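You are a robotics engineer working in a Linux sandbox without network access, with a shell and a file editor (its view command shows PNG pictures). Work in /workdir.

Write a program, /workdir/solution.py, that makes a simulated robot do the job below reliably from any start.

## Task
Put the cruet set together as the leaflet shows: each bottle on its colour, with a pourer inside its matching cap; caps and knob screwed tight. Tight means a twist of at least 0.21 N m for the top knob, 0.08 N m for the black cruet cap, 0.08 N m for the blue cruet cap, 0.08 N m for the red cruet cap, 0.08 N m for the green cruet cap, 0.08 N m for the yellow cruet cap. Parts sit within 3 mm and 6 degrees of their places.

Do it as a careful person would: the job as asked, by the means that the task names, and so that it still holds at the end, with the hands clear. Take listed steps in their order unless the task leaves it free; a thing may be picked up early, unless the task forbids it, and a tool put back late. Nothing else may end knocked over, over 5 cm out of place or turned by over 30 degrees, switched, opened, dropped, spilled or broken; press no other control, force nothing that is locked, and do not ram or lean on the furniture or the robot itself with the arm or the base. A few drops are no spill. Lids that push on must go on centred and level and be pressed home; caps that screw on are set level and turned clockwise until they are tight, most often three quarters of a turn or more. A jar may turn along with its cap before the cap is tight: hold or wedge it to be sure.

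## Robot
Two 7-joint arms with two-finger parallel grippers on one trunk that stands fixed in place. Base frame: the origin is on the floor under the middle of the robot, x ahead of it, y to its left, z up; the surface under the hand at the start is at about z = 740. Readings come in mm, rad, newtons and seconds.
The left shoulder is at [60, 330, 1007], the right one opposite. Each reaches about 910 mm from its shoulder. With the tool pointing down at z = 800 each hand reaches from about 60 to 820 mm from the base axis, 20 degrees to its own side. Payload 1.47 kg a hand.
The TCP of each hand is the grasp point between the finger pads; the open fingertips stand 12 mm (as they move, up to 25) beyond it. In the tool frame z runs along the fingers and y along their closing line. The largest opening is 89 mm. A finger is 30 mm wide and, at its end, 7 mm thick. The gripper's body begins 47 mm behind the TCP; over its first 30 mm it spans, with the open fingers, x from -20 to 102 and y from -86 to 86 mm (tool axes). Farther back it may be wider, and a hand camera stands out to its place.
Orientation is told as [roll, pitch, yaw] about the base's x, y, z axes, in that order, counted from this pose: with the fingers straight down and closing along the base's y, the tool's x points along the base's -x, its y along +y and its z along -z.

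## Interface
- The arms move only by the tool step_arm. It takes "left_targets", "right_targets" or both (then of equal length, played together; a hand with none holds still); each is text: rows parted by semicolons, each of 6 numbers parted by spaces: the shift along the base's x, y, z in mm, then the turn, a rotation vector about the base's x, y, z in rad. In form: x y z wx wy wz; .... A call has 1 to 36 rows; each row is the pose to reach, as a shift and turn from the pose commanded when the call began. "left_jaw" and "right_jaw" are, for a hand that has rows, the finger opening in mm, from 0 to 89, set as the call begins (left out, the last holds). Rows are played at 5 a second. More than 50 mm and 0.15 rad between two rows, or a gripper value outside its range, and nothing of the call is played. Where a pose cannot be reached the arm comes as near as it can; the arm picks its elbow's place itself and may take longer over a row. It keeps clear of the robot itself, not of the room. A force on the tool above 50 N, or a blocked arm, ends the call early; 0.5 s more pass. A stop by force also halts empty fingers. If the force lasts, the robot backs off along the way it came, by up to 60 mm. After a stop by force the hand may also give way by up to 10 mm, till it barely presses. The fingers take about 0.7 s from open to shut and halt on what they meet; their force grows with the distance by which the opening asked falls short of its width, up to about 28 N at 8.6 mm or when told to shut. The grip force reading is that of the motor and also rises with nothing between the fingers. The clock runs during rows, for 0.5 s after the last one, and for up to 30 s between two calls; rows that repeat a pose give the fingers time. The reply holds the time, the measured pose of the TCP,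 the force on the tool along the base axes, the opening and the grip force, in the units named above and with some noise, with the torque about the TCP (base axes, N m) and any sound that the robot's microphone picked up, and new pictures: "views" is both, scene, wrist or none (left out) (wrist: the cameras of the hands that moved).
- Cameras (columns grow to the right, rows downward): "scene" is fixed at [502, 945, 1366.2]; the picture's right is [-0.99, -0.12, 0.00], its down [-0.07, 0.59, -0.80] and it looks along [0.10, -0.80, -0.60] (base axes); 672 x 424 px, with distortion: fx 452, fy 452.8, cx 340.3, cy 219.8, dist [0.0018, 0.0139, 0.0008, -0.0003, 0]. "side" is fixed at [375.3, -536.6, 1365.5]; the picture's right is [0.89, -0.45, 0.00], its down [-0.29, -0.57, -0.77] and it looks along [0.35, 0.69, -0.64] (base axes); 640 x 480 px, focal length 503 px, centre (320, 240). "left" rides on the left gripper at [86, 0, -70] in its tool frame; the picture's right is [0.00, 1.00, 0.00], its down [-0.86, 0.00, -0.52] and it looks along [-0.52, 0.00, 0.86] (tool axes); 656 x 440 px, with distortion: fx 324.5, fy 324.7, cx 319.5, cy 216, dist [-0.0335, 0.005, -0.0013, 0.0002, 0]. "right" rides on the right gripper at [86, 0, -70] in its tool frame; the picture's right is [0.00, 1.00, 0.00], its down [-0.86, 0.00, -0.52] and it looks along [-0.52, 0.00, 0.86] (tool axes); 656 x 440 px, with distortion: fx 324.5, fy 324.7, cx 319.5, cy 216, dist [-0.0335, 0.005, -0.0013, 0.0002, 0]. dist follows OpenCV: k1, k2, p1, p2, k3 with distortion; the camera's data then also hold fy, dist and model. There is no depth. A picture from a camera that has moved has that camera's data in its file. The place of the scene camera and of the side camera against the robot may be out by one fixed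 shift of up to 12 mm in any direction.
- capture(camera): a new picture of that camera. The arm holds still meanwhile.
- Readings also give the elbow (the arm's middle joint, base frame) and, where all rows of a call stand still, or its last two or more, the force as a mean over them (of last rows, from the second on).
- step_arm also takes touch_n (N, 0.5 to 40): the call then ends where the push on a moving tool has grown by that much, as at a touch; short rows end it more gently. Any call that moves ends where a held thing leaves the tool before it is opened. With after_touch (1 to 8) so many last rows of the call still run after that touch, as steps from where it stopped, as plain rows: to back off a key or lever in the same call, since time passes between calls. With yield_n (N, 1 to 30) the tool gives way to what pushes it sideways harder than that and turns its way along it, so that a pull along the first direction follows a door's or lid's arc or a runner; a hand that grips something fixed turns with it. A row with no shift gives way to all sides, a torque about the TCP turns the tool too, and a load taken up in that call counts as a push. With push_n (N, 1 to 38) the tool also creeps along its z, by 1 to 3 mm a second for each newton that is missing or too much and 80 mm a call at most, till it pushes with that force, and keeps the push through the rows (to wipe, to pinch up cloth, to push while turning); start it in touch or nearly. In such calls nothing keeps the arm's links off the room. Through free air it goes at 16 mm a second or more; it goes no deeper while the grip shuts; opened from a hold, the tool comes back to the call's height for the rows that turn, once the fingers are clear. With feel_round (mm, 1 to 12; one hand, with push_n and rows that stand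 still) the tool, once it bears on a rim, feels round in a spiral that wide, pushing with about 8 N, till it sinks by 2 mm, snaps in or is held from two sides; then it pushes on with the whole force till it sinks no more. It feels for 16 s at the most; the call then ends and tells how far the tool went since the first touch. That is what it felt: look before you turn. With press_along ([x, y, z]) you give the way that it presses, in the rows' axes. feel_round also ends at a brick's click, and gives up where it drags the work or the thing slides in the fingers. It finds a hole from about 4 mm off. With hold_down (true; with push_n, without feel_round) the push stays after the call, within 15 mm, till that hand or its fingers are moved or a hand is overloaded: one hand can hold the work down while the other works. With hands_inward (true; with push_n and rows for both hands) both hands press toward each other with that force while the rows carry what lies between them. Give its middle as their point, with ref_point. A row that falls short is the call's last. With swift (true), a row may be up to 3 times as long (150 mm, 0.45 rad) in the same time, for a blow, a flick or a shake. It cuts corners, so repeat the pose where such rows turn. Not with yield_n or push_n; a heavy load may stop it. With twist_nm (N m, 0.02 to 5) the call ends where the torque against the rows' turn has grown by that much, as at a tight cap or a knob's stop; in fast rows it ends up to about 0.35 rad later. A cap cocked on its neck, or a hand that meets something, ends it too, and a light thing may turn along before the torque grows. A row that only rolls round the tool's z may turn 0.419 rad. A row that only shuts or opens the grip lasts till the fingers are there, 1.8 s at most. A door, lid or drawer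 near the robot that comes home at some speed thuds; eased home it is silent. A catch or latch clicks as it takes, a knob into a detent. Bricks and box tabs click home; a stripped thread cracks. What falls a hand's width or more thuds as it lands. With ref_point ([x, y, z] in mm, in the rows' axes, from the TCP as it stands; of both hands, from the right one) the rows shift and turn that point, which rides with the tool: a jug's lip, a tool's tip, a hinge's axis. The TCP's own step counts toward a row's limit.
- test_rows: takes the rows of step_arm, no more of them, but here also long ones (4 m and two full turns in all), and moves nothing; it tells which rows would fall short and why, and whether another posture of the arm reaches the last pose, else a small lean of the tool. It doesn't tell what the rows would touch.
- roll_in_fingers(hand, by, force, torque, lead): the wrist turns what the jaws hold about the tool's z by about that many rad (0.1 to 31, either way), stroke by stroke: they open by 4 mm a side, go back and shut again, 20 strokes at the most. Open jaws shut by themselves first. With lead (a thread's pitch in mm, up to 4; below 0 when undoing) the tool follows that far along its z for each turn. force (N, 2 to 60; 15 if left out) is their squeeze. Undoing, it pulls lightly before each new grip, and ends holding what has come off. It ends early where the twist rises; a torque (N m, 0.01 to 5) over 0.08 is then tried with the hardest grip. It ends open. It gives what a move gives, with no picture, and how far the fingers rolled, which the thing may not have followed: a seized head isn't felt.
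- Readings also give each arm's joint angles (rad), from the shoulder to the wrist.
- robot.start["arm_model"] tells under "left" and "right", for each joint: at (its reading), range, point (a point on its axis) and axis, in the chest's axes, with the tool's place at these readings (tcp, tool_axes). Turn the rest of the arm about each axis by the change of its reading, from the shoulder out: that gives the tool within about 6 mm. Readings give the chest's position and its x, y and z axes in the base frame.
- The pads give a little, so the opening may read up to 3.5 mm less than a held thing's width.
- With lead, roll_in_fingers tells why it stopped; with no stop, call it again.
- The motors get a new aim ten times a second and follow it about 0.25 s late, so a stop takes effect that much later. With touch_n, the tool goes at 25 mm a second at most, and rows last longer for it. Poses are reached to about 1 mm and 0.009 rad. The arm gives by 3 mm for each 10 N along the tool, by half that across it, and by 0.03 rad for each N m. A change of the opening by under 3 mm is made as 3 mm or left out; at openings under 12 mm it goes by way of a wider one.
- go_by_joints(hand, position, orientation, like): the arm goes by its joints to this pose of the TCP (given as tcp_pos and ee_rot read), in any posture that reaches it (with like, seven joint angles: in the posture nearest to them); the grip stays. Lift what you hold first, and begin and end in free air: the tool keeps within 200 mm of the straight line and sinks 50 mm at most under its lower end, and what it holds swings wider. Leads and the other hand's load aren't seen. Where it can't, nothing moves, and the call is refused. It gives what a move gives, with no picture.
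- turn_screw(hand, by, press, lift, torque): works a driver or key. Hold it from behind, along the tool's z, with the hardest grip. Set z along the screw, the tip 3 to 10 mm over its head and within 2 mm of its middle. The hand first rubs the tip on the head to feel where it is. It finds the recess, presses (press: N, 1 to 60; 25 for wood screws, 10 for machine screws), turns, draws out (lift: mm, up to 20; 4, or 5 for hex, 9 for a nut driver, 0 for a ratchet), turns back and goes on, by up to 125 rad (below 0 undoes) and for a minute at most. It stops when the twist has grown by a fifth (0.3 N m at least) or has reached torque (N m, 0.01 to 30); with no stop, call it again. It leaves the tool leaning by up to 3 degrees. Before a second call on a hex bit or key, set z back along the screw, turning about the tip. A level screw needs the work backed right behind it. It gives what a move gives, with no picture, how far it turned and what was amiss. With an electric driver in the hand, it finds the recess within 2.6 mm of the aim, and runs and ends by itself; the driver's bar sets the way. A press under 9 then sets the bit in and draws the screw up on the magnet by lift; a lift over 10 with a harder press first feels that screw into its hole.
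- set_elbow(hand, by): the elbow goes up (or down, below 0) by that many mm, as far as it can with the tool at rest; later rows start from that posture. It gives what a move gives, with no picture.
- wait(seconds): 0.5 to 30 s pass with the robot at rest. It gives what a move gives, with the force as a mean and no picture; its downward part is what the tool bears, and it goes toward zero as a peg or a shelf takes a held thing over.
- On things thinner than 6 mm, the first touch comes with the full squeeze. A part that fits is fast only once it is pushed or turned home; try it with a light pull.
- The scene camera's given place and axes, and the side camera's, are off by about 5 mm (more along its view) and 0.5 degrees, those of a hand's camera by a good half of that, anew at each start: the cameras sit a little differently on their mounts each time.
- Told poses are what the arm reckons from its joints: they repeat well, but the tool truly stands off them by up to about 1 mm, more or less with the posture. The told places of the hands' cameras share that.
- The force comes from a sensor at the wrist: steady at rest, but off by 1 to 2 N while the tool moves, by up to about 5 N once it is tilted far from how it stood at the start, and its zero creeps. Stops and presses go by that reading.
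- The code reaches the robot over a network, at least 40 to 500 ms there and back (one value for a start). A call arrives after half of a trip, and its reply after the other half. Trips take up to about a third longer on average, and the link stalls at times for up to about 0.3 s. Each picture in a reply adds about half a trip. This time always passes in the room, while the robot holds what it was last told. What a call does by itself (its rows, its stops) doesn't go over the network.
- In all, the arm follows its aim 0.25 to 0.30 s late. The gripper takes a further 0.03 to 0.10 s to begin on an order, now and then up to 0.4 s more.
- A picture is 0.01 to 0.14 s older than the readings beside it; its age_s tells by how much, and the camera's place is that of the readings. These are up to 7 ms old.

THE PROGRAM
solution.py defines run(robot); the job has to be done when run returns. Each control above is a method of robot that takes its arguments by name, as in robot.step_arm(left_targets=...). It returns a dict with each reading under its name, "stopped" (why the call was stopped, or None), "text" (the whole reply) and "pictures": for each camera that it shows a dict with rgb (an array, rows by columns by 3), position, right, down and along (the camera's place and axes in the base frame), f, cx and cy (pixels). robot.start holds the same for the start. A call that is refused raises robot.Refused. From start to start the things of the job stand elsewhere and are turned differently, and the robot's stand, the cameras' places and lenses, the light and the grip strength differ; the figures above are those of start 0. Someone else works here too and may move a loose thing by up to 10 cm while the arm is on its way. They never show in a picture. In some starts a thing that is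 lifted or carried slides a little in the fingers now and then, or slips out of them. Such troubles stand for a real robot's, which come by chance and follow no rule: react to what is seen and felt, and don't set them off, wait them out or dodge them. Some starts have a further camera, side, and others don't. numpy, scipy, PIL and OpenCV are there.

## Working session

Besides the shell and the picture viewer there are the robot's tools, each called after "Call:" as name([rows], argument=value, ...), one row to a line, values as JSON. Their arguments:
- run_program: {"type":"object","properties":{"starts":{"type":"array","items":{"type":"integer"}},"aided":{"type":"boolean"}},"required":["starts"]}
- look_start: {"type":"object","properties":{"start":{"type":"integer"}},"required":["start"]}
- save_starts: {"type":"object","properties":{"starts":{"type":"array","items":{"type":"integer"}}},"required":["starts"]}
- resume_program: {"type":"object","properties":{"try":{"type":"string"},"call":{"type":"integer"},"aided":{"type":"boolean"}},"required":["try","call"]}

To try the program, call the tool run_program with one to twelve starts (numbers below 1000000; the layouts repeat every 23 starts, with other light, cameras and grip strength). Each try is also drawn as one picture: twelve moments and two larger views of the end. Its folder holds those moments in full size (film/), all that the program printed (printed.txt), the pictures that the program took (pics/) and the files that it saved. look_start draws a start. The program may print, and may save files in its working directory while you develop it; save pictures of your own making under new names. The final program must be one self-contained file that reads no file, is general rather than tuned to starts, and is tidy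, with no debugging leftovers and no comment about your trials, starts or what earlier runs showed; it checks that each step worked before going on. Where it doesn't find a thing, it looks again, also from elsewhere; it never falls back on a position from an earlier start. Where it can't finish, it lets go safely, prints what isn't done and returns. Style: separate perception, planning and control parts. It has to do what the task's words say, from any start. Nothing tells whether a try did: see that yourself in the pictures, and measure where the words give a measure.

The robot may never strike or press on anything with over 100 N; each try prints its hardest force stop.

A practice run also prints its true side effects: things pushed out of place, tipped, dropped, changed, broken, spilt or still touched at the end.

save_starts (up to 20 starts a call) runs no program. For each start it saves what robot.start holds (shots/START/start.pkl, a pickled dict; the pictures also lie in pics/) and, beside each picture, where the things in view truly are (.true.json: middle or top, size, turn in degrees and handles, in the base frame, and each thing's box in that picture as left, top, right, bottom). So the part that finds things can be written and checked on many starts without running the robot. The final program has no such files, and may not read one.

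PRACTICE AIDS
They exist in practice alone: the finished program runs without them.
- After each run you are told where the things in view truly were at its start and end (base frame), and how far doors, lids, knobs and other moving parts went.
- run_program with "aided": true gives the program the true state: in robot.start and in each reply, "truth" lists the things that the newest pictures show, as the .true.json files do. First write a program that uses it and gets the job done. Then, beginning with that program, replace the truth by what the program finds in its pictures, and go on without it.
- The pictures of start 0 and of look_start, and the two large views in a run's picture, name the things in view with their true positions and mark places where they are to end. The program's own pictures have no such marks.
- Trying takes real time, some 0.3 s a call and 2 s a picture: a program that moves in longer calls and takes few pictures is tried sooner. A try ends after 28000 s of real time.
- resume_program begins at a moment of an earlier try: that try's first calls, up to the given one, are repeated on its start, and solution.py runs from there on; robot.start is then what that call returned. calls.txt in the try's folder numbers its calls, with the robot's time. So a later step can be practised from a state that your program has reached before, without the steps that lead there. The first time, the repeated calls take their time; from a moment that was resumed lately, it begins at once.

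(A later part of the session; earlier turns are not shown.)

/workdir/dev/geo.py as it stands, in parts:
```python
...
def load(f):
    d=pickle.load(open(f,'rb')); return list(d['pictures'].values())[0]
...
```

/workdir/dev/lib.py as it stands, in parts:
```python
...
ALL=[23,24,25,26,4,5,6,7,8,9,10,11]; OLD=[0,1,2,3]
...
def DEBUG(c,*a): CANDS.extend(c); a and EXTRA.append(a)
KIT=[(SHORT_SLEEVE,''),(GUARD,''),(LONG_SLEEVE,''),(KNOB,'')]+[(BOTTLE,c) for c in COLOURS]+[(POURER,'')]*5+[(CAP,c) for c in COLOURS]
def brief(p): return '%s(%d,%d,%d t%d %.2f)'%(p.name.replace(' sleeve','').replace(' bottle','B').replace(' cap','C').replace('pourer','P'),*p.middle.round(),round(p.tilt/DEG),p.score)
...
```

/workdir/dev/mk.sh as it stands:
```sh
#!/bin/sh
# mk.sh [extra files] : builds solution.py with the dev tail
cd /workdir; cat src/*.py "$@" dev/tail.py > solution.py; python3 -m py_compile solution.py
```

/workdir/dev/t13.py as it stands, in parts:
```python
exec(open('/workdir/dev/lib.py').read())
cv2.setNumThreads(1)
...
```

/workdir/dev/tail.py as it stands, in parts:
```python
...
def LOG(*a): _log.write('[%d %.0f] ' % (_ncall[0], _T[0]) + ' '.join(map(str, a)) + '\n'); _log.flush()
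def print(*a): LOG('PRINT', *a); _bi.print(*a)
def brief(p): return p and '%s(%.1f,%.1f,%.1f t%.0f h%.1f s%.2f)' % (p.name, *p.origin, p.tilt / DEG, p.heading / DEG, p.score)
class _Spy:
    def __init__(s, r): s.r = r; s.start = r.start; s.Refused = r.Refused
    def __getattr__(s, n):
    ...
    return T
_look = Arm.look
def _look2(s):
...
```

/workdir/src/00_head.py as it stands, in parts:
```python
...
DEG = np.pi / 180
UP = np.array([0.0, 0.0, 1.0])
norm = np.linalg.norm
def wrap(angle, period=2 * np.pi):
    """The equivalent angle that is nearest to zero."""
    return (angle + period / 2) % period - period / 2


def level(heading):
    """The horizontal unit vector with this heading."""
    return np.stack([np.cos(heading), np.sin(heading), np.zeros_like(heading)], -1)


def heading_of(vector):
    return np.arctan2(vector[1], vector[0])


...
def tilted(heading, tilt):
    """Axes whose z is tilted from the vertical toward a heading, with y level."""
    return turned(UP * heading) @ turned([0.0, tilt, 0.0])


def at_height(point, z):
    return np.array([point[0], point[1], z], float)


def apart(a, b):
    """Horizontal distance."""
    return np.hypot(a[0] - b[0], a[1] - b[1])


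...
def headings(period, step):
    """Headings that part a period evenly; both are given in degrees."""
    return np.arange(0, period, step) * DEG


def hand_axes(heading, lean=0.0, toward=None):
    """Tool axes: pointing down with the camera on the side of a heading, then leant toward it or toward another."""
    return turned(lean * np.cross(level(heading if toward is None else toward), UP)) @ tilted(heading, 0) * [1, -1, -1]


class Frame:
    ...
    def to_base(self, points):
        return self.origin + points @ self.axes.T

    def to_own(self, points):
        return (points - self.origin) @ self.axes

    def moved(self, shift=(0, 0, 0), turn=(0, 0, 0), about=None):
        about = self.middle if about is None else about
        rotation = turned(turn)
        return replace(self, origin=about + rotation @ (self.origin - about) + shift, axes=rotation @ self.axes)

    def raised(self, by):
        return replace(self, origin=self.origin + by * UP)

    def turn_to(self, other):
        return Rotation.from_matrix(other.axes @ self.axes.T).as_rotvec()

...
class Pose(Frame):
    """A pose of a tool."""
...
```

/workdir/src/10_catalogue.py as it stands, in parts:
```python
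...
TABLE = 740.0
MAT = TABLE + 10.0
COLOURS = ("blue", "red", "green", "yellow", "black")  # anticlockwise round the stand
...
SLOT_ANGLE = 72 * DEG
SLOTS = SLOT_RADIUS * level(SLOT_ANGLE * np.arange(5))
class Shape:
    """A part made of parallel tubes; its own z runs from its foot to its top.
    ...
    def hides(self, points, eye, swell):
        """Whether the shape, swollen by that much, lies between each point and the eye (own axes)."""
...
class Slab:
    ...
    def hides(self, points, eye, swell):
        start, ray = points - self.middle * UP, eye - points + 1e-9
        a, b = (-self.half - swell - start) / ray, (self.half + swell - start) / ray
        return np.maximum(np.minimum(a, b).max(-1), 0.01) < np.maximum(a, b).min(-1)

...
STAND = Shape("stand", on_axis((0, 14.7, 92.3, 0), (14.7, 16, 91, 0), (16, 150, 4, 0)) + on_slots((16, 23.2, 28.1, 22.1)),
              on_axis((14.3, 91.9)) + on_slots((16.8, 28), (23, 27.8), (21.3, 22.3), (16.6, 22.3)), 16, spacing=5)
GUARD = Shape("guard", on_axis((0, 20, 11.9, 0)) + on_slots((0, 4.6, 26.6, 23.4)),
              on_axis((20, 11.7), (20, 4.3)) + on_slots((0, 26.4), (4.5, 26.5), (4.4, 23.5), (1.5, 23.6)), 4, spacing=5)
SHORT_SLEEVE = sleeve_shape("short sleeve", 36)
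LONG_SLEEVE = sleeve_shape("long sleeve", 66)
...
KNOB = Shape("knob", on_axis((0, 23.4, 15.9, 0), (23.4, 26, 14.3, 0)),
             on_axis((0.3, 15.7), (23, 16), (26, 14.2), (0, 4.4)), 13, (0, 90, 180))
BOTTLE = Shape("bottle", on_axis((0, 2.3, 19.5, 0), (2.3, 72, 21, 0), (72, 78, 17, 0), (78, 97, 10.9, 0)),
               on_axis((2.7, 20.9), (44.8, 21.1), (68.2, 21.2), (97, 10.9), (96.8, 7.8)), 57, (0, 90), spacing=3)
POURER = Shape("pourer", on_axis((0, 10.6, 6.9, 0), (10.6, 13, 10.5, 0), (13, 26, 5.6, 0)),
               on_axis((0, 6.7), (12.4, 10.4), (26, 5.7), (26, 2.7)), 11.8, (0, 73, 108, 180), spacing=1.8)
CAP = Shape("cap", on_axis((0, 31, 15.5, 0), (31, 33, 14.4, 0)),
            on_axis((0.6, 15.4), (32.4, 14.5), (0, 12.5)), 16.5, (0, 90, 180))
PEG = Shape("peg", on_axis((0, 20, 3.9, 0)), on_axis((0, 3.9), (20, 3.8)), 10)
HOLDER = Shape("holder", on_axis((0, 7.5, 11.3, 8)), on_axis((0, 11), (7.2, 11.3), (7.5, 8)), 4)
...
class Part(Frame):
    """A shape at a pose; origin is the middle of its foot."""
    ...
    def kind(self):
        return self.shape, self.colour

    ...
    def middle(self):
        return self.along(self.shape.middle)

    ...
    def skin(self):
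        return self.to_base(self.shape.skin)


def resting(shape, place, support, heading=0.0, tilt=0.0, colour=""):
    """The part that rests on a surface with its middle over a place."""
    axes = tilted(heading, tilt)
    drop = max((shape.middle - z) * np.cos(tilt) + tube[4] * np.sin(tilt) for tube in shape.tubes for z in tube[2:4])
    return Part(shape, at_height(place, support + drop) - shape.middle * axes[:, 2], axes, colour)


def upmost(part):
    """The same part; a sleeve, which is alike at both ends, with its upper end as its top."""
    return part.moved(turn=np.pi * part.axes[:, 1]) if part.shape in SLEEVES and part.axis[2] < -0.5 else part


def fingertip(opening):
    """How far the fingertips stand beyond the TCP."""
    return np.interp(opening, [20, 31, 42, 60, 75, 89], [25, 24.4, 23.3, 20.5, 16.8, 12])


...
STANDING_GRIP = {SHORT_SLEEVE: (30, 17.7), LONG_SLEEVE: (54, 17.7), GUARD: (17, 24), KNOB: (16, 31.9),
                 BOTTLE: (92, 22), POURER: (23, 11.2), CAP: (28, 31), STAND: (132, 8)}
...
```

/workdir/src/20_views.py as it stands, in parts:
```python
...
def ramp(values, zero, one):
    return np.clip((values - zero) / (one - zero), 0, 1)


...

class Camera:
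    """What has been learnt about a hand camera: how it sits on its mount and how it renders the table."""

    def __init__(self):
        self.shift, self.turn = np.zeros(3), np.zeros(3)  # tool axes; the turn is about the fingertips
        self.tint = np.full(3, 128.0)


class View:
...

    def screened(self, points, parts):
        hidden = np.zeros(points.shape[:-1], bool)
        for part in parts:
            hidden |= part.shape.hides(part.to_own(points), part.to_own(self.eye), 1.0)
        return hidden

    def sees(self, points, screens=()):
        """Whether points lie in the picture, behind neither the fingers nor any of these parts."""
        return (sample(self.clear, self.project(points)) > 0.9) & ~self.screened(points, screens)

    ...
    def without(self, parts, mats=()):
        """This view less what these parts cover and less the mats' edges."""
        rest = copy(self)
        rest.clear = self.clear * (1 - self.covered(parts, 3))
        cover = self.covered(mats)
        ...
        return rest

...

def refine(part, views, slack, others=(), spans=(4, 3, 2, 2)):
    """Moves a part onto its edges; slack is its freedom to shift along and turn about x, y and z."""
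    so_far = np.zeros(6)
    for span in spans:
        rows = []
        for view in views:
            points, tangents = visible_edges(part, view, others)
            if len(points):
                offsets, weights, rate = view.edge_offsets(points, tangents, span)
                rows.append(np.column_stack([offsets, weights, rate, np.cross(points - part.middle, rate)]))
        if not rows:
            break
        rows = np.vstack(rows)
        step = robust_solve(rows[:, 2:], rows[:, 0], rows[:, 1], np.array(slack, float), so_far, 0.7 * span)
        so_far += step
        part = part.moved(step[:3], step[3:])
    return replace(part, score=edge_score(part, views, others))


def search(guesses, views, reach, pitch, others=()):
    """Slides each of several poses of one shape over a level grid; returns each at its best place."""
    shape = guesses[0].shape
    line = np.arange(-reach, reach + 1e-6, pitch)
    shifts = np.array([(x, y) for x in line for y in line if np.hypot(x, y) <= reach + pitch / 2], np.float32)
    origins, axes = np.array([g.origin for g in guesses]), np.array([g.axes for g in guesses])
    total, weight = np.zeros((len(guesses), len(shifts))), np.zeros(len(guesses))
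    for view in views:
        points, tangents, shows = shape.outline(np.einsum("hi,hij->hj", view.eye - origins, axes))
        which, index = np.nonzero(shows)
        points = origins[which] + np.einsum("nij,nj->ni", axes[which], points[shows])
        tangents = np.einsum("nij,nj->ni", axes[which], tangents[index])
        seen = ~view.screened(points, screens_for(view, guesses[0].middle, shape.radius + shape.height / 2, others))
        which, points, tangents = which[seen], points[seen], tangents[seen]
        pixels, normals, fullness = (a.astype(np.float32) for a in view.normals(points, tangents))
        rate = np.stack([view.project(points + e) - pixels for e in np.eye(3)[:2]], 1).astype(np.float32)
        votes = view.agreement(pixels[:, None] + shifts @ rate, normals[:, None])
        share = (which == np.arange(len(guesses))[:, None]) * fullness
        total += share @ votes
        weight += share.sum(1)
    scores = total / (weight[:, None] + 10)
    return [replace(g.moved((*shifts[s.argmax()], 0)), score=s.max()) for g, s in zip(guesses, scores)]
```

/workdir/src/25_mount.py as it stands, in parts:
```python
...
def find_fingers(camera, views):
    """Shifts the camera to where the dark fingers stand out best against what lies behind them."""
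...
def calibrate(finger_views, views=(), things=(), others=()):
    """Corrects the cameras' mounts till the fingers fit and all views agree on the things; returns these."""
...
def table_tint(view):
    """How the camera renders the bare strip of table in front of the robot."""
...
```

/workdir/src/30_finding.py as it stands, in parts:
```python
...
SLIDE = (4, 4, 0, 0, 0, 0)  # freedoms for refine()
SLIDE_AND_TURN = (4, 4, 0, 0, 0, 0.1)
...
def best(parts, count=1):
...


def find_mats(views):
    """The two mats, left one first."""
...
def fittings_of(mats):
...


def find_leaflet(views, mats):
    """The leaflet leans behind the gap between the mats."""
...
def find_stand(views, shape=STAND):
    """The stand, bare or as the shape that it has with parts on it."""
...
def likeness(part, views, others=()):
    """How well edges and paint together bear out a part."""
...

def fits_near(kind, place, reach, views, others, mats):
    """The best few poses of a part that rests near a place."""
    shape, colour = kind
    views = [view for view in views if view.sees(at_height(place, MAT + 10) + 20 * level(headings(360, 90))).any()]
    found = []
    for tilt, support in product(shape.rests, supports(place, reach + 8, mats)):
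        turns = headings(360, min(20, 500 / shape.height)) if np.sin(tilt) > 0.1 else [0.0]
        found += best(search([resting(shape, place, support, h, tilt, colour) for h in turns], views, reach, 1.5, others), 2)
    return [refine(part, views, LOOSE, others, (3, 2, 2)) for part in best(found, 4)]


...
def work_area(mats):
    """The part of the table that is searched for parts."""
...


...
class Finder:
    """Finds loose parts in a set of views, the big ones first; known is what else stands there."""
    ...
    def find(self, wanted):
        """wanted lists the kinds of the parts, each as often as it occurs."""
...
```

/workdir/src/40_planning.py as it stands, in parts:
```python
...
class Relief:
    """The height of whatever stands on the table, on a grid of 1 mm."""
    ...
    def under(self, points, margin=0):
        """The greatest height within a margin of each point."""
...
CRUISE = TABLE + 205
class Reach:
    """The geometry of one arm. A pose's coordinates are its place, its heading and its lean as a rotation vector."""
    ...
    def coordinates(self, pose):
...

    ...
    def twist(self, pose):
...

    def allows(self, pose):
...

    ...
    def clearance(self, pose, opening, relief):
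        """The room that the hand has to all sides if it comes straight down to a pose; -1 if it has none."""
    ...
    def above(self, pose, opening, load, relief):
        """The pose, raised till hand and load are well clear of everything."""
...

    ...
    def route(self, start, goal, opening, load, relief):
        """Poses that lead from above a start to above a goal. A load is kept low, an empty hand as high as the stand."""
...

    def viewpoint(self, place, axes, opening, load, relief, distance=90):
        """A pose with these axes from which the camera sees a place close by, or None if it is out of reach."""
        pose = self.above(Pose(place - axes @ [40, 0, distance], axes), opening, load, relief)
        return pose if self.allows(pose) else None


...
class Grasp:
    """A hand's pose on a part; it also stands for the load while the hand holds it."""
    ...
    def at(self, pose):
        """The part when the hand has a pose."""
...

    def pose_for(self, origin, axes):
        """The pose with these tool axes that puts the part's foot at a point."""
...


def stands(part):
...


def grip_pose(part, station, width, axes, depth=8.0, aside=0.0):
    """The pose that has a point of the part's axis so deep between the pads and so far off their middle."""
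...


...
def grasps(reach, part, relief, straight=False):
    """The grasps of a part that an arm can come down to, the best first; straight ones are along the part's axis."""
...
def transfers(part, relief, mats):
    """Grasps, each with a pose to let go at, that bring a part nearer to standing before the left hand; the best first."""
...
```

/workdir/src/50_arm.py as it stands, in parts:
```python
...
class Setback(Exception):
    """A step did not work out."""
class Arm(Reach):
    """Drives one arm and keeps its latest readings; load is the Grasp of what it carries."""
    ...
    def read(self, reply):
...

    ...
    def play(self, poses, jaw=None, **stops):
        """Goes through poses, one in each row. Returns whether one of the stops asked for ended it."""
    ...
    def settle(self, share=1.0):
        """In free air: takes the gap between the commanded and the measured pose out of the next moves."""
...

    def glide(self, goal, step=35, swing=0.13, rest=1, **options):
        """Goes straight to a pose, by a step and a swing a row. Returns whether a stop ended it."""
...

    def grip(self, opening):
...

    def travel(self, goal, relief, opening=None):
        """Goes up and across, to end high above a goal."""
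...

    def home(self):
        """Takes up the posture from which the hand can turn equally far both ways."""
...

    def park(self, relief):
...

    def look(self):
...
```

View /workdir/tmp/a.png

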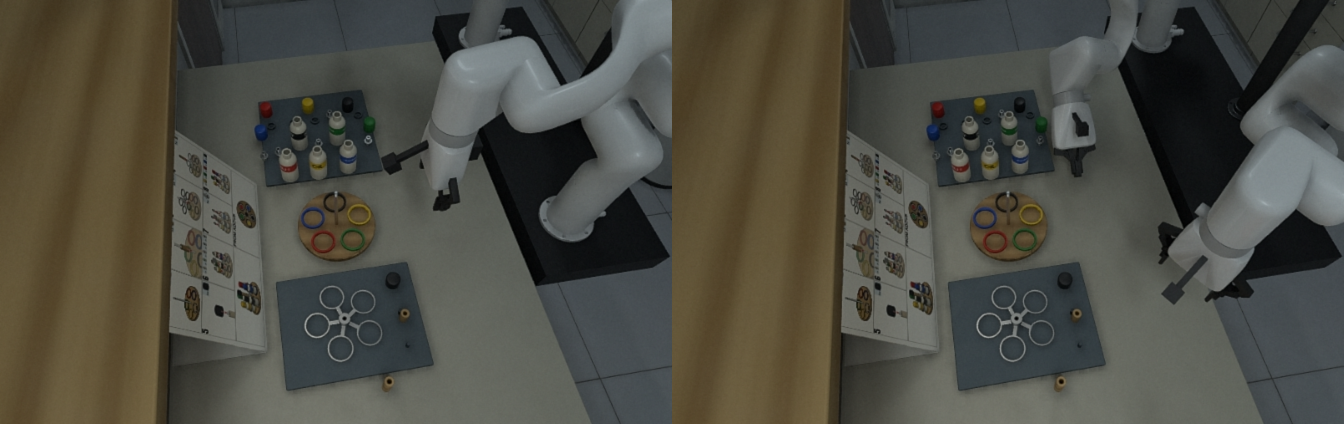

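```bash
cd /workdir && python3 - <<'E'
def sub(p,a,b):
    s=open(p).read(); assert a in s,(p,a); open(p,'w').write(s.replace(a,b))
sub('src/10_catalogue.py','''def fingertip(opening):''','''# The parts at their seats on the stand, in the leaflet's order.
KIT = (Part(SHORT_SLEEVE, 16 * UP), Part(GUARD, 52 * UP), Part(LONG_SLEEVE, 72 * UP), Part(KNOB, 138 * UP),
       *(Part(BOTTLE, slot + 16 * UP, colour=colour) for slot, colour in zip(SLOTS, COLOURS)),
       *(Part(POURER, slot + 102.4 * UP) for slot in SLOTS),
       *(Part(CAP, slot + 100.5 * UP, colour=colour) for slot, colour in zip(SLOTS, COLOURS)))
# Heights above its seat at which a part begins to enter, is past all rims, and is let go of.
WAY_IN = {SHORT_SLEEVE: (134, 128, 48), GUARD: (98, 92, 25), LONG_SLEEVE: (78, 4, 0), KNOB: (12, 9.5, 7),
          BOTTLE: (41, 3.5, 0), POURER: (10.6, 5, 0), CAP: (27, 9, 5.5)}
# The pitch of each thread, the torque that counts as tight and the torque aimed at.
THREADS = {KNOB: (1.25, 0.21, 0.31), CAP: (2.7, 0.08, 0.135)}


@lru_cache(maxsize=None)
def stand_with(parts):
    """The shape of the stand with these parts of the kit on it."""
    tubes = [part.shape.tubes + np.pad(part.origin[[0, 1, 2, 2]], (0, 2)) for part in parts]
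    rims = [part.shape.rims + np.pad(part.origin, (0, 1)) for part in parts]
    return Shape("stand", np.vstack([STAND.tubes, *tubes]), np.vstack([STAND.rims, *rims]), STAND.middle, spacing=4)


def fingertip(opening):''')
sub('src/20_views.py','''def refine(part, views, slack, others=(), spans=(4, 3, 2, 2)):
    """Moves a part onto its edges; slack is its freedom to shift along and turn about x, y and z."""''','''def refine(part, views, slack, others=(), spans=(4, 3, 2, 2), axes=np.eye(3)):
    """Moves a part onto its edges; slack is its freedom to shift along and turn about each of the axes."""''')
sub('src/20_views.py','''[offsets, weights, rate, np.cross(points - part.middle, rate)]''','''[offsets, weights, rate @ axes, np.cross(points - part.middle, rate) @ axes]''')
sub('src/20_views.py','''part = part.moved(step[:3], step[3:])''','''part = part.moved(axes @ step[:3], axes @ step[3:])''')
sub('src/20_views.py','''    def screened(self, points, parts):
        hidden = np.zeros(points.shape[:-1], bool)
        for part in parts:
            hidden |= part.shape.hides(part.to_own(points), part.to_own(self.eye), 1.0)
        return hidden

''','')
sub('src/20_views.py','~self.screened(points, screens)','~screened(points, self.eye, screens)')
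sub('src/20_views.py','~view.screened(points, screens_for','~screened(points, view.eye, screens_for')
sub('src/20_views.py','''class Camera:''','''def screened(points, eye, parts):
    """Whether any of the parts lies between each point and an eye."""
    hidden = np.zeros(points.shape[:-1], bool)
    for part in parts:
        hidden |= part.shape.hides(part.to_own(points), part.to_own(eye), 1.0)
    return hidden


class Camera:''')
s=open('src/40_planning.py').read()
a=s.index("    def viewpoint(self"); b=s.index("# ----",a)
s=s[:a].rstrip()+"\n\n\n"+s[b:]
open('src/40_planning.py','w').write(s)
E
cat > src/35_close.py <<'E'
# --------------------------------------------------------------------------------------------
# Perception: close looks, and what is known of the table
# --------------------------------------------------------------------------------------------

def find_again(part, views, others, mats):
    """A loose part as close views show it near where it is expected, or None."""
    rest = [view.without(others, mats) for view in views]
    judges = (views, others) if part.shape is BOTTLE else (rest, ())
    if part.shape is GUARD:
        found = [refine(track(part, views, others), views, (4, 4, 3, 0.05, 0.05, 0.1), others)]
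    else:
        found = fits_near(part.kind, part.middle, 12, views, others, mats, 1.0)
    found = best(replace(fit, score=likeness(fit, *judges)) for fit in found)
    return upmost(found[0]) if found and found[0].score > (0.15 if part.shape is POURER else 0.28) else None


def track(part, views, others=()):
    """The stand or the guard, if it may have shifted and turned a little."""
    guesses = [part.moved(turn=UP * turn * DEG) for turn in range(-10, 11, 2)]
    return refine(best(search(guesses, views, 12, 1.0, others))[0], views, SLIDE_AND_TURN, others)


def find_in_hand(part, view):
    """A part between the fingers, which may have slid on the pads."""
    return refine(part, [view], (2, 0, 3, 0, 0.05, 0.02), (), (8, 6, 4, 3, 2, 2), view.tool_axes)


class Bench:
    """What is known to be on the table; fitted lists the parts on the stand, in the stand's axes."""

    def __init__(self):
        self.mats, self.leaflet, self.stand, self.fitted, self.loose = [], None, None, [], []

    def on_stand(self, part):
        return replace(part, origin=self.stand.to_base(part.origin), axes=self.stand.axes @ part.axes)

    def assembly(self):
        return replace(self.stand, shape=stand_with(tuple(self.fitted)))

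    def things(self, *but):
        """All that stands up from the table and the mats."""
        things = [self.leaflet, self.stand, *self.loose, *(self.on_stand(part) for part in self.fitted if part not in but)]
        return [thing for thing in things if thing and thing not in but]

    def relief(self, *but):
        return Relief([*self.mats, *fittings_of(self.mats), *self.things(*but)])


E
cat > src/45_plan2.py <<'E'
# --------------------------------------------------------------------------------------------
# Planning: viewpoints, and the work at the stand
# --------------------------------------------------------------------------------------------

EYE = np.array([86.0, 0.0, -70.0])  # tool axes


def viewpoints(reach, part, like, others, relief, count):
    """Poses, turned much like a given one, from which a hand's camera sees a part close by and from several sides."""
    outward, size = reach.outward(part.middle), np.hypot(part.shape.radius, part.shape.height / 2)
    screens = [other for other in others if apart(other.middle, part.middle) < other.shape.radius + 150]
    attitudes = [hand_axes(outward + turn * DEG, lean * DEG) for turn, lean in product((-90, -45, 0, 45, 90), (0, 25))]
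    options = []
    for axes, aside in product([like.axes, *attitudes, hand_axes(outward, 45 * DEG)], (-55, 0, 55)):
        pose = reach.above(Pose(part.middle - axes @ [35 - 0.3 * size, aside, 70 + 0.6 * size], axes), 89, None, relief)
        ray = pose.to_own(part.middle) - EYE
        if reach.allows(pose) and 3 * DEG < np.arctan2(-ray[0], ray[2]) < 33 * DEG:
            seen = 1 - screened(part.skin(), pose.to_base(EYE), screens).mean()
            options.append((4 * seen - norm(ray) / 100 - 0.3 * norm(like.turn_to(pose)), axes @ ray / norm(ray), pose))
    chosen = []
    for _ in range(min(count, len(options))):
        chosen.append(max(options, key=lambda o: o[0] - sum(2 * ramp(norm(o[1] - c[1]), 0.65, 0) for c in chosen)))
    return sorted((option[2] for option in chosen), key=lambda pose: -norm(like.turn_to(pose)))


def work_spot(relief, mats):
    """A roomy place for the stand, near the robot and in front of the gap between the mats."""
    gap = np.mean([mat.origin[:2] for mat in mats], 0)
    grid = np.array(list(product(np.arange(max(400, gap[0] - 250), 600, 10), np.arange(60, 350, 10))))
    room = sum(relief.under(grid, margin) < MAT + 9 for margin in (105, 115, 125, 140, 155, 170))
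    merit = room - norm((grid - [425, gap[1] + 15]) / [30, 60], axis=1) - 100 * (relief.under(grid, 102) > TABLE)
    return at_height(grid[merit.argmax()], TABLE)


def seating(reach, load, seat, relief):
    """The pose in which a hand holds its load in its seat with the most room for its fingers."""
    upright = load.pose.axes.T @ load.part.axes
    options = []
    for heading in headings(360, 72 if seat.shape is GUARD else 9):
        pose = load.pose_for(seat.origin, seat.axes @ tilted(heading, 0) @ upright.T)
        if reach.allows(pose):
            room = reach.clearance(pose.raised(WAY_IN[seat.shape][0]), load.width + 8, relief)
            options.append((room - abs(reach.twist(pose)), pose))
    return max(options, key=lambda option: option[0])[1]


def pressing(reach, stand, relief):
    """A pose in which shut fingers bear on the stand's rim, between two slots, with the hand well out of the way."""
    options = []
    for slot, swing, lean in product(range(5), range(-45, 46, 15), (60, 52, 45)):
        outward = stand.heading + (slot + 0.5) * SLOT_ANGLE
        heading = wrap(outward + np.pi + swing * DEG)
        axes = hand_axes(heading, lean * DEG)
        pose = Pose(stand.middle + 82 * level(outward) - axes @ [-15, 0, fingertip(0)], axes)
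        if 40 * DEG < heading < 115 * DEG and reach.allows(pose):
            options.append((reach.clearance(pose.raised(2), 0, relief) - abs(heading - 85 * DEG) + lean / 20, pose))
    return max(options, key=lambda option: option[0])[1]


HOLD_HEADING = 90 * DEG


def holding(bottle):
    """The pose in which the right hand grips a bottle from the side, just above the guard."""
    return grip_pose(bottle, 62, 42, hand_axes(HOLD_HEADING, 87 * DEG), 9)


E
cat > src/55_skills.py <<'E'
# --------------------------------------------------------------------------------------------
# Control: taking, inserting and screwing
# --------------------------------------------------------------------------------------------

def approach(arm, goal):
    """Goes straight to a pose, ready to stop at a touch, and slowly at the end so as to meet it closely."""
    way = goal.origin - arm.aim.origin
    touched = norm(way) > 9 and arm.glide(goal.moved(-6 * way / norm(way)), rest=0, touch_n=4)
    if not touched:
        arm.settle()
        touched = arm.glide(goal, 1.5, touch_n=4)
    if touched and norm(arm.pose.origin - goal.origin) > 2.5:
        raise Setback(f"the {arm.side} hand met something")


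def clasp(arm, width):
    arm.grip(0)
    if abs(arm.opening - width) > 2.5:
        raise Setback(f"the {arm.side} hand shut to {arm.opening:.0f} mm instead of {width:.0f} mm")


def pick(arm, grasp, relief):
    arm.travel(grasp.pose, relief, grasp.opening)
    approach(arm, grasp.pose)
    clasp(arm, grasp.width)
    miss = grasp.pose.to_own(arm.pose.origin) * [1, 0, 1]
    arm.load = replace(grasp, pose=grasp.pose.moved(grasp.pose.axes @ miss))
    arm.glide(arm.aim.raised(25), 8, rest=0)


def let_go(arm, gap):
    """Takes the push off the load and opens the fingers; returns the load as it then lies."""
    if arm.force[2] > 2:
        arm.glide(arm.aim.raised(arm.force[2] / 2), 1)
    part, arm.load = arm.load.at(arm.pose), None
    arm.grip(arm.opening + 2 * gap)
    return part


def set_down(arm, pose, relief):
    """Lowers the load till it touches; returns it as it then lies."""
    arm.travel(pose, relief)
    if not arm.glide(pose.raised(10), rest=0, touch_n=3):
        arm.glide(pose.raised(-4), 1, touch_n=2)
    return let_go(arm, 6)


def feel_in(arm):
    """Feels round on a rim for the hole; returns whether the load sank."""
    height = arm.pose.origin[2]
    arm.play([arm.aim] * 3, feel_round=4, push_n=6)
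    arm.settle()
    return arm.pose.origin[2] < height - 2


def insert(arm, goal):
    """Lowers the load toward its seat, which it is in at the goal; returns whether it went in."""
    entry, inside, rest = WAY_IN[arm.load.part.shape]
    approach(arm, goal.raised(entry + 6))
    arm.settle()
    for _ in range(3):
        arm.glide(goal.raised(rest - 3), 1.3, touch_n=3)
        height = arm.pose.origin[2] - goal.origin[2]
        if height < inside or not feel_in(arm):
            break
        goal = replace(goal, origin=at_height(arm.pose.origin, goal.origin[2]))
    return arm.pose.origin[2] - goal.origin[2] < inside


class Screwing:
    """Turns a knob or a cap clockwise in strokes; each begins at a pose and sweeps an angle."""
    PRESS = 2.5  # how far the hand aims below the part, to push it lightly

    def __init__(self, arm, shape, begin, sweep):
        self.arm, self.begin, self.sweep = arm, begin, sweep
        self.pitch, self.tight, self.enough = THREADS[shape]
        self.width = STANDING_GRIP[shape][1]

    @property
    def turned(self):
        return self.arm.twist(self.begin) - self.arm.twist(self.arm.aim)

    def pose(self, angle, press):
        return self.begin.moved(-UP * (press + self.pitch * angle / (2 * np.pi)), -UP * angle)

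    def take(self):
        self.arm.glide(self.begin, swing=0.38)
        self.idle = self.arm.torque[2]
        clasp(self.arm, self.width)
        self.arm.glide(self.pose(0, self.PRESS), rest=0)

    def leave(self):
        end = self.pose(self.turned, 0)
        self.arm.glide(end, rest=0, jaw=self.width + 7)
        self.begin = replace(self.begin, origin=end.origin)

    def run_down(self, turns, torque):
        """Turns briskly till the part resists with a torque; returns whether it did within so many turns."""
        for _ in range(int(np.ceil(turns * 2 * np.pi / self.sweep))):
            self.take()
            seated = self.arm.glide(self.pose(self.sweep, self.PRESS), swing=0.25, rest=0, twist_nm=torque)
            self.leave()
            if seated:
                return True
        return False

    def tighten(self, strokes):
        """Turns bit by bit up to the torque aimed at; returns the greatest torque that the part bore."""
        borne = 0.0
        for _ in range(strokes):
            self.take()
            while borne < self.enough and self.turned < self.sweep - 0.01:
                step = np.clip(0.3 * (1 - (self.arm.torque[2] - self.idle) / self.enough), 0.05, 0.3)
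                self.arm.glide(self.pose(min(self.sweep, self.turned + step), self.PRESS), swing=0.1)
                borne = max(borne, self.arm.torque[2] - self.idle)
            self.leave()
            if borne >= 1.25 * self.tight:
                break
        return borne


def touch_top(arm, part):
    """Feels with shut fingers how far the top of a part is above where it belongs."""
    arm.glide(grip_pose(part, part.shape.height, 0, arm.aim.axes, -13))
    arm.grip(0)
    goal = grip_pose(part, part.shape.height, 0, arm.aim.axes, 0)
    arm.glide(goal.raised(-4), 1.2, touch_n=2)
    proud = arm.pose.origin[2] - goal.origin[2]
    arm.glide(goal.raised(20))
    return proud


E
cat > src/60_job.py <<'E'
# --------------------------------------------------------------------------------------------
# The job
# --------------------------------------------------------------------------------------------

# Where each camera goes to see the whole table: x, y and the hand's lean in degrees.
SURVEY = {"left": [(470, 600, 36), (670, 600, 33), (670, 380, 33), (670, 160, 33), (470, 160, 36), (470, 380, 36)],
          "right": [(470, -240, 36), (690, -240, 33), (690, -110, 33), (670, 20, 33), (470, 20, 36), (470, -110, 36)]}


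class Job:
    """Goes through the leaflet's steps, looking before each and checking it afterwards."""

    def __init__(self, robot):
        self.robot, self.bench = robot, Bench()
        self.arms = {side: Arm(robot, side) for side in ("left", "right")}
        self.left, self.right = self.arms.values()
        self.finger_views = []
        self.tightened = []

    def use(self, side):
        """An arm, with the other one out of its way."""
        self.arms["left" if side == "right" else "right"].park(self.bench.relief())
        return self.arms[side]

    def look_from(self, arm, pose, opening=None):
        arm.travel(pose, self.bench.relief(), opening)
        if arm.aim.origin[2] > pose.origin[2] + 5 and arm.glide(pose, touch_n=4):
            raise Setback(f"the {arm.side} hand met something")
        return arm.look()

    # Getting ready

    def calibrate_cameras(self):
        for arm in self.arms.values():
            arm.home()
        for arm in self.arms.values():
            arm.glide(Pose(np.array([380, arm.shoulder[1], 930]), hand_axes(0.0, 25 * DEG)), jaw=0)
            views = [arm.look()]
            arm.grip(89)
            views.append(arm.look())
            find_fingers(arm.camera, views)
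            calibrate(views)
            arm.camera.tint = table_tint(views[0])
            self.finger_views += views

    def survey(self, offset=(0, 0, 0)):
        """Looks over the whole table and finds the stand and the loose parts anew."""
        bench, views = self.bench, []
        for side in ("right", "left"):
            arm = self.use(side)
            for x, y, lean in SURVEY[side]:
                eye = np.array([x, y, TABLE + 315]) + offset
                axes = hand_axes(arm.outward(eye), lean * DEG)
                views.append(self.look_from(arm, Pose(eye - axes @ EYE, axes), 89))
        if not bench.mats:
            mats = find_mats(views)
            if len(mats) < 2:
                raise Setback("the mats were not found")
            *bench.mats, bench.leaflet = calibrate(self.finger_views, views, [*mats, find_leaflet(views, mats)])
        stand = find_stand(views, stand_with(tuple(bench.fitted)))
        if not stand:
            raise Setback("the stand was not found")
        bench.stand = replace(stand, shape=STAND)
        wanted = [part.kind for part in KIT[len(bench.fitted):]]
        bench.loose = [upmost(part) for part in Finder(views, [stand, bench.leaflet], bench.mats, work_area(bench.mats)).find(wanted)]
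        LOG('SURVEY', brief(stand), len(wanted), len(bench.loose), *map(brief, bench.loose))

    def see_stand(self, views, others=()):
        """Takes the stand's place from these views."""
        stand = track(self.bench.assembly(), views, [*self.bench.loose, *others])
        LOG('STAND', brief(stand))
        if stand.score < 0.3:
            raise Setback("the stand is not where it was")
        self.bench.stand = replace(stand, shape=STAND)

    def look_at_stand(self, place=None, twist=0.0):
        """A view with the left camera over the stand or over a place on it."""
        arm = self.left
        place = self.bench.stand.origin if place is None else place
        axes = hand_axes(arm.outward(place) + twist)
        view = self.look_from(arm, Pose(at_height(place, CRUISE) - axes @ [35, 0, 0], axes), 89)
        self.see_stand([view])
        return view

    def draw_up_stand(self):
        """Brings the stand to where both hands can work on it."""
        arm, bench = self.use("left"), self.bench
        self.look_at_stand()
        spot = work_spot(bench.relief(bench.stand), bench.mats)
        LOG('SPOT', spot)
        if apart(spot, bench.stand.origin) > 30:
            station, width = STANDING_GRIP[STAND]
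            pose = grip_pose(bench.stand, station, width, hand_axes(arm.outward(bench.stand.origin)))
            pick(arm, Grasp("left", bench.stand, pose, width, 40), bench.relief())
            stand = set_down(arm, arm.load.pose_for(spot, pose.axes), bench.relief(bench.stand))
            bench.stand = resting(STAND, stand.origin, TABLE, stand.heading)
        views = [self.look_at_stand(twist=twist * DEG) for twist in (-135, -45, 45, 135)]
        bench.stand, = calibrate(self.finger_views, views, [bench.stand], bench.loose)
        LOG('CAL', brief(bench.stand), arm.camera.shift, arm.camera.turn * 1000)

    # Loose parts

    def plans(self, part):
        """The ways to take a part next, each with a pose to let go at, or with None if it can go to its seat."""
        relief = self.bench.relief(part)
        ready = grasps(self.left, part, relief, straight=True) if stands(part) else []
        return [(grasp, None) for grasp in ready] or transfers(part, relief, self.bench.mats)

    def inspect(self, part, grasp):
        """Finds a loose part anew, from close by, with the hand that is to take it."""
        arm, bench = self.use(grasp.side), self.bench
        poses = viewpoints(arm, part, grasp.pose, bench.things(part), bench.relief(), 2 if stands(part) else 3)
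        seen = find_again(part, [self.look_from(arm, pose, 89) for pose in poses], bench.things(part), bench.mats)
        LOG('INSPECT', brief(part), '->', brief(seen)); near(self.robot, part)
        if not seen:
            raise Setback(f"the {part.name} is not where it was")
        bench.loose[bench.loose.index(part)] = seen
        return seen

    def fetch(self, kind):
        """Gets a part of this kind into the left hand, upright."""
        bench = self.bench
        parts = [part for part in bench.loose if part.kind == kind]
        if not parts:
            raise Setback(f"no {kind[1]} {kind[0].name} was found")
        part = min(parts, key=lambda part: 300 * part.tilt + apart(part.origin, self.left.shoulder))
        for _ in range(8):
            plans = self.plans(part)
            if not plans:
                raise Setback(f"the {part.name} cannot be taken where it lies")
            side = plans[0][0].side
            part = self.inspect(part, plans[0][0])
            for grasp, release in [plan for plan in self.plans(part) if plan[0].side == side][:1]:
                LOG('GRASP', side, grasp.merit, grasp.opening, 'hop' if release else 'final')
                pick(self.arms[side], grasp, bench.relief())
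                bench.loose.remove(part)
                if not release:
                    return
                part = upmost(set_down(self.arms[side], release, bench.relief()))
                bench.loose.append(part)
        raise Setback(f"the {part.name} could not be stood up")

    # Fitting

    def aim_at_seat(self, step):
        """Looks at the load and at its seat; returns the pose that puts the one in the other."""
        arm, bench = self.left, self.bench
        goal = seating(arm, arm.load, bench.on_stand(step), bench.relief())
        view = self.look_from(arm, arm.above(goal.moved(-45 * goal.axes[:, 0] + 30 * UP), arm.opening, arm.load, bench.relief()))
        held = arm.load.at(arm.pose)
        seen = find_in_hand(held, view)
        LOG('INHAND', held.name, (seen.origin - held.origin) @ arm.pose.axes, held.turn_to(seen) @ arm.pose.axes / DEG, '%.2f' % seen.score, brief(held)); near(self.robot, held)
        self.see_stand([view], [held])
        seat = bench.on_stand(step)
        if step.shape in (POURER, CAP):
            below = KIT[KIT.index(step) - 5]
            neck = refine(bench.on_stand(below), [view], SLIDE, [held, *bench.things(below)], (6, 4, 3, 2))
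            LOG('NECK', (neck.origin - seat.origin)[:2], neck.score)
            seat = replace(seat, origin=at_height(neck.origin, seat.origin[2]))
        return seating(arm, arm.load, seat, bench.relief())

    def fit(self, step):
        arm, bench = self.left, self.bench
        LOG('==== FIT', step.name)
        self.fetch(step.kind)
        for _ in range(3):
            goal = self.aim_at_seat(step)
            LOG('GOAL', goal.origin)
            arm.travel(goal, bench.relief())
            if insert(arm, goal):
                break
        else:
            raise Setback(f"the {step.name} did not go in")
        part = let_go(arm, 4)
        if step.shape in THREADS:
            axes = hand_axes(arm.outward(part.origin) + 2.3)
            Screwing(arm, step.shape, grip_pose(part, *STANDING_GRIP[step.shape], axes), 4.6).run_down(1 if step.shape is KNOB else 2.8, 0.06)
        view = self.look_at_stand(bench.on_stand(step).origin)
        seat = bench.on_stand(step)
        seen = refine(seat, [view], (2, 2, 4, 0, 0, 0.1), bench.things(), (6, 4, 3, 2))
        LOG('CHECK', step.name, seen.origin - seat.origin, '%.1f deg' % (seat.turn_to(seen)[2] / DEG), '%.2f' % seen.score); near(self.robot, seat)
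        bench.fitted.append(step)

    # Tightening

    def tighten_knob(self, step):
        LOG('==== TIGHTEN', step.name)
        left, right, bench = self.left, self.use("right"), self.bench
        pose = pressing(right, bench.stand, bench.relief())
        right.travel(pose, bench.relief(), 0)
        approach(right, pose.raised(6))
        if not right.glide(pose.raised(-6), 1, touch_n=3):
            raise Setback("the right hand missed the stand")
        right.glide(right.aim.raised(-4), 1)
        self.look_at_stand()
        knob = bench.on_stand(step)
        begin = grip_pose(knob.raised(4), *STANDING_GRIP[KNOB], hand_axes(left.outward(knob.origin) + 2.3))
        left.travel(begin, bench.relief(), 42)
        approach(left, begin)
        screwing = Screwing(left, KNOB, begin, 4.6)
        screwing.run_down(8, 0.08)
        borne = screwing.tighten(1)
        LOG('BORNE', borne, 'PROUD', touch_top(left, knob))
        left.park(bench.relief())
        right.park(bench.relief())
        self.tightened.append(step)

    def turn_stand(self, angle):
        """Turns the stand clockwise by its knob."""
        arm, bench = self.left, self.bench
        knob = bench.on_stand(KIT[3])
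        begin = grip_pose(knob, *STANDING_GRIP[KNOB], hand_axes(arm.outward(knob.origin) + angle / 2))
        arm.travel(begin, bench.relief(), 42)
        approach(arm, begin)
        clasp(arm, STANDING_GRIP[KNOB][1])
        arm.glide(begin.moved(turn=-UP * angle), swing=0.1)
        arm.grip(42)
        bench.stand = bench.stand.moved(turn=-UP * angle)

    def tighten_cap(self):
        left, right, bench = self.left, self.right, self.bench
        self.look_at_stand()
        ahead = {step: (bench.stand.heading + heading_of(step.origin) - HOLD_HEADING - np.pi + 0.1) % (2 * np.pi) - 0.1
                 for step in KIT if step.shape is CAP and step not in self.tightened}
        step = min(ahead, key=ahead.get)
        LOG('==== TIGHTEN', step.name, ahead[step])
        if ahead[step] > 0.1:
            return self.turn_stand(min(ahead[step], 4))
        cap = bench.on_stand(step)
        hold = holding(replace(cap, origin=at_height(cap.origin, bench.stand.middle[2])))
        ready = hold.moved(-70 * level(HOLD_HEADING))
        if norm(right.pose.origin - ready.origin) > 30:
            left.park(bench.relief())
            right.travel(ready, bench.relief(), 60)
            approach(right, ready)
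        approach(right, hold)
        clasp(right, 42)
        axes = hand_axes(HOLD_HEADING + 45 * DEG)
        view = self.look_from(left, Pose(at_height(cap.origin, CRUISE) - hand_axes(HOLD_HEADING) @ [20, 0, 0], hand_axes(HOLD_HEADING)), 42)
        seen = refine(cap, [view], SLIDE, bench.things(step), (8, 6, 4, 3, 2))
        LOG('CAP', seen.origin - cap.origin, seen.score); near(self.robot, cap)
        begin = grip_pose(seen, *STANDING_GRIP[CAP], axes)
        left.glide(replace(begin, origin=at_height(begin.origin, CRUISE)))
        approach(left, begin)
        borne = Screwing(left, CAP, begin, 90 * DEG).tighten(12)
        LOG('BORNE', borne, 'PROUD', touch_top(left, seen))
        right.grip(60)
        right.glide(ready, 15)
        self.tightened.append(step)

    def run(self):
        self.calibrate_cameras()
        self.survey()
        self.draw_up_stand()
        for step in KIT:
            self.fit(step)
            if step.shape is KNOB:
                self.tighten_knob(step)
        while len(self.tightened) < 6:
            self.tighten_cap()
        for arm in self.arms.values():
            arm.park(self.bench.relief())


def run(robot):
    Job(robot).run()
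E
python3 - <<'E'
def sub(p,a,b):
    s=open(p).read(); assert a in s,(p,a); open(p,'w').write(s.replace(a,b))
sub('/workdir/src/30_finding.py','def fits_near(kind, place, reach, views, others, mats):','def fits_near(kind, place, reach, views, others, mats, pitch=1.5):')
sub('/workdir/src/30_finding.py','headings(360, min(20, 500 / shape.height))','headings(360, pitch * min(13.3, 333 / shape.height))')
sub('/workdir/src/30_finding.py','views, reach, 1.5, others), 2)','views, reach, pitch, others), 2)')
sub('/workdir/dev/tail.py','_look = Arm.look','''def near(robot, part):
    key = {'bottle': 'banded', 'guard': 'ring guard', 'knob': 'knob'}.get(part.shape.name, part.shape.name)
    T = [t for t in getattr(robot, 'truth', None) or [] if key in t['name'] and part.colour in t['name']]
    for t in sorted(T, key=lambda t: norm(t['centre'] - part.middle))[:1]: LOG('   TRUTH', t['name'], t['centre'], t['yaw'], t['tilt'], t['foot_top_z'])
_look = Arm.look''')
sub('/workdir/dev/tail.py',"s.Refused = r.Refused","s.Refused = r.Refused; s.truth = None")
sub('/workdir/dev/lib.py',"KIT=[(SHORT","KINDS=[(SHORT")
E
sed -i 's/\bKIT\b/KINDS/' dev/t9.py dev/t13.py; dev/mk.sh; python3 - <<'E'
exec(open('/workdir/dev/lib.py').read())
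for s in ALL:
    F=found(s); b=Bench(); b.mats=F[:2]; b.leaflet=F[2]; b.stand=F[3]; b.loose=[f for f in F[4:] if f.shape not in (PEG,HOLDER)]
    t=time.time(); sp=work_spot(b.relief(b.stand),b.mats); b.stand=replace(b.stand,origin=sp); b.fitted=list(KIT[:4])
    R=Reach('right'); p=pressing(R,b.stand,b.relief()); 
    print(s,sp,R.coordinates(p),R.clearance(p.raised(2),0,b.relief()),'%.2f'%(time.time()-t))
t=time.time()
for p in b.loose[:19:3]:
    V=viewpoints(Reach('left'),p,Pose(p.origin,hand_axes(0.)),b.things(p),b.relief(),2); print(p.name,[Reach('left').coordinates(v)-np.r_[p.middle,0,0,0] for v in V])
print(time.time()-t); t=time.time(); w=Reach('left').route(V[0],Pose(np.array([330,520,950.]),hand_axes(1.)),89,None,b.relief()); print(len(w),time.time()-t)
E
```

```text
23 [410. 200. 740.] [363.83 117.53 781.49   1.51   1.05  -0.06] 5 0.16
24 [400. 290. 740.] [333.39 225.75 781.49   1.44   1.04  -0.13] 5 0.16
25 [410. 240. 740.] [431.81 146.78 781.49   1.58   1.05   0.01] 5 0.16
26 [410. 210. 740.] [430.87 117.81 781.49   1.34   1.02  -0.23] 5 0.15
4 [400. 150. 740.] [430.17  60.43 781.49   1.45   1.04  -0.13] 5 0.16
5 [400. 250. 740.] [343.71 174.07 781.49   1.38   1.03  -0.2 ] 5 0.16
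6 [425.98 100.   740.  ] [380.25  17.28 781.49   1.51   1.05  -0.06] 5 0.16
7 [400. 200. 740.] [407.41 104.55 781.49   1.42   1.04  -0.15] 5 0.16
8 [420. 100. 740.] [351.46  37.81 781.49   1.41   1.03  -0.16] 5 0.16
9 [424.85 200.   740.  ] [356.39 137.73 781.49   1.42   1.03  -0.16] 5 0.16
10 [410. 320. 740.] [340.14 259.3  781.49   1.39   1.03  -0.19] 5 0.15
11 [426.4 100.  740. ] [408.75   5.48 781.49   1.39   1.03  -0.19] 5 0.17
guard [array([-92.29,  -2.19,  78.96,   0.02,   0.02,  -0.79]), array([ -9.44,   0.  , 121.11,   0.  ,  -0.  ,   0.  ])]
red bottle [array([-48.21,  89.46,  58.38,  -0.5 ,  -0.38,  -0.69]), array([-57.97, -16.72,  84.09,   0.28,   0.12,  -0.42])]
blue cap [array([-82.05,  -0.77,  63.83,  -0.73,  -0.29,  -0.33]), array([-28.21,   0.  ,  83.58,   0.  ,  -0.  ,   0.  ])]
red cap [array([-56.19,  55.6 ,  40.  ,  -0.78,  -0.55,  -0.56]), array([-28.21,   0.  ,  83.58,   0.  ,  -0.  ,   0.  ])]
short sleeve [array([-76.92, -15.66,  39.24,   0.2 ,   0.16,  -0.77]), array([-28.98,   0.  ,  82.03,   0.  ,  -0.  ,   0.  ])]
pourer [array([-82.11,  -2.07,  59.86,   0.76,   0.3 ,  -0.32]), array([-29.99,   0.  ,  80.03,   0.  ,  -0.  ,   0.  ])]
pourer [array([-62.09,  46.86,  79.79,  -0.65,  -0.47,  -0.63])]
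0.23562359809875488
29 0.032131195068359375
```

Call:
run_program(starts=[5], aided=true)

```text
start 5: the program ran to its end; ended at 333 s after 168 calls; force stops 0; side effects: none; picture: runs/018_start5/film.png
truly, at the start (base frame, mm): cruet stand middle [608.0, 261.0, 815.0], turned -5.0 degrees; short sleeve middle [505.0, 508.0, 768.0], turned -41.0 degrees; long sleeve middle [569.0, 635.0, 773.0], turned -96.0 degrees; ring guard middle [634.0, 493.0, 760.0], turned 90.0 degrees; black banded cruet middle [665.0, 5.0, 798.0], turned -90.0 degrees; pourer middle [617.0, 19.0, 763.0], turned -128.0 degrees; blue banded cruet middle [553.0, 99.0, 798.0], turned -156.0 degrees; pourer middle [487.0, 31.0, 763.0], turned 155.0 degrees; red banded cruet middle [701.0, 101.0, 798.0], turned -54.0 degrees; pourer middle [723.0, 30.0, 763.0], turned -27.0 degrees; green banded cruet middle [565.0, 5.0, 798.0], turned -90.0 degrees; pourer middle [573.0, -76.0, 763.0], turned -26.0 degrees; yellow banded cruet middle [629.0, 105.0, 798.0], turned 174.0 degrees; pourer middle [761.0, 36.0, 763.0], turned -2.0 degrees; top knob middle [510.0, 425.0, 763.0], turned 90.0 degrees; black cruet cap middle [519.0, -100.0, 766.0], turned -172.0 degrees
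truly, at the end (base frame, mm): cruet stand middle [398.0, 250.0, 815.0], turned -3.0 degrees; short sleeve middle [399.0, 250.0, 774.0], turned -102.0 degrees; long sleeve middle [398.0, 250.0, 845.0], turned -139.0 degrees; ring guard middle [403.0, 248.0, 802.0], turned 66.0 degrees; black banded cruet middle [665.0, 5.0, 798.0], turned -90.0 degrees; pourer middle [617.0, 19.0, 763.0], turned -128.0 degrees; blue banded cruet middle [553.0, 99.0, 798.0], turned -156.0 degrees; pourer middle [487.0, 31.0, 763.0], turned 155.0 degrees; red banded cruet middle [701.0, 101.0, 798.0], turned -54.0 degrees; pourer middle [723.0, 30.0, 763.0], turned -27.0 degrees; green banded cruet middle [565.0, 5.0, 798.0], turned -90.0 degrees; pourer middle [573.0, -76.0, 763.0], turned -26.0 degrees; yellow banded cruet middle [629.0, 105.0, 798.0], turned 174.0 degrees; pourer middle [761.0, 36.0, 763.0], turned -2.0 degrees; top knob middle [601.0, 427.0, 763.0], turned 96.0 degrees; black cruet cap middle [519.0, -100.0, 766.0], turned -172.0 degrees
Traceback (most recent call last):
  File "solution.py", line 1864, in run
    try: _run(_Spy(robot))
         ~~~~^^^^^^^^^^^^^
  File "solution.py", line 1816, in run
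    Job(robot).run()
    ~~~~~~~~~~~~~~^^
  File "solution.py", line 1806, in run
    self.fit(step)
    ~~~~~~~~^^^^^^
  File "solution.py", line 1715, in fit
    self.fetch(step.kind)
    ~~~~~~~~~~^^^^^^^^^^^
  File "solution.py", line 1685, in fetch
    pick(self.arms[side], grasp, bench.relief())
    ~~~~^^^^^^^^^^^^^^^^^^^^^^^^^^^^^^^^^^^^^^^^
  File "solution.py", line 1443, in pick
    clasp(arm, grasp.width)
    ~~~~~^^^^^^^^^^^^^^^^^^
  File "solution.py", line 1437, in clasp
    raise Setback(f"the {arm.side} hand shut to {arm.opening:.0f} mm instead of {width:.0f} mm")
<run_path>.Setback: the left hand shut to 0 mm instead of 32 mm
```

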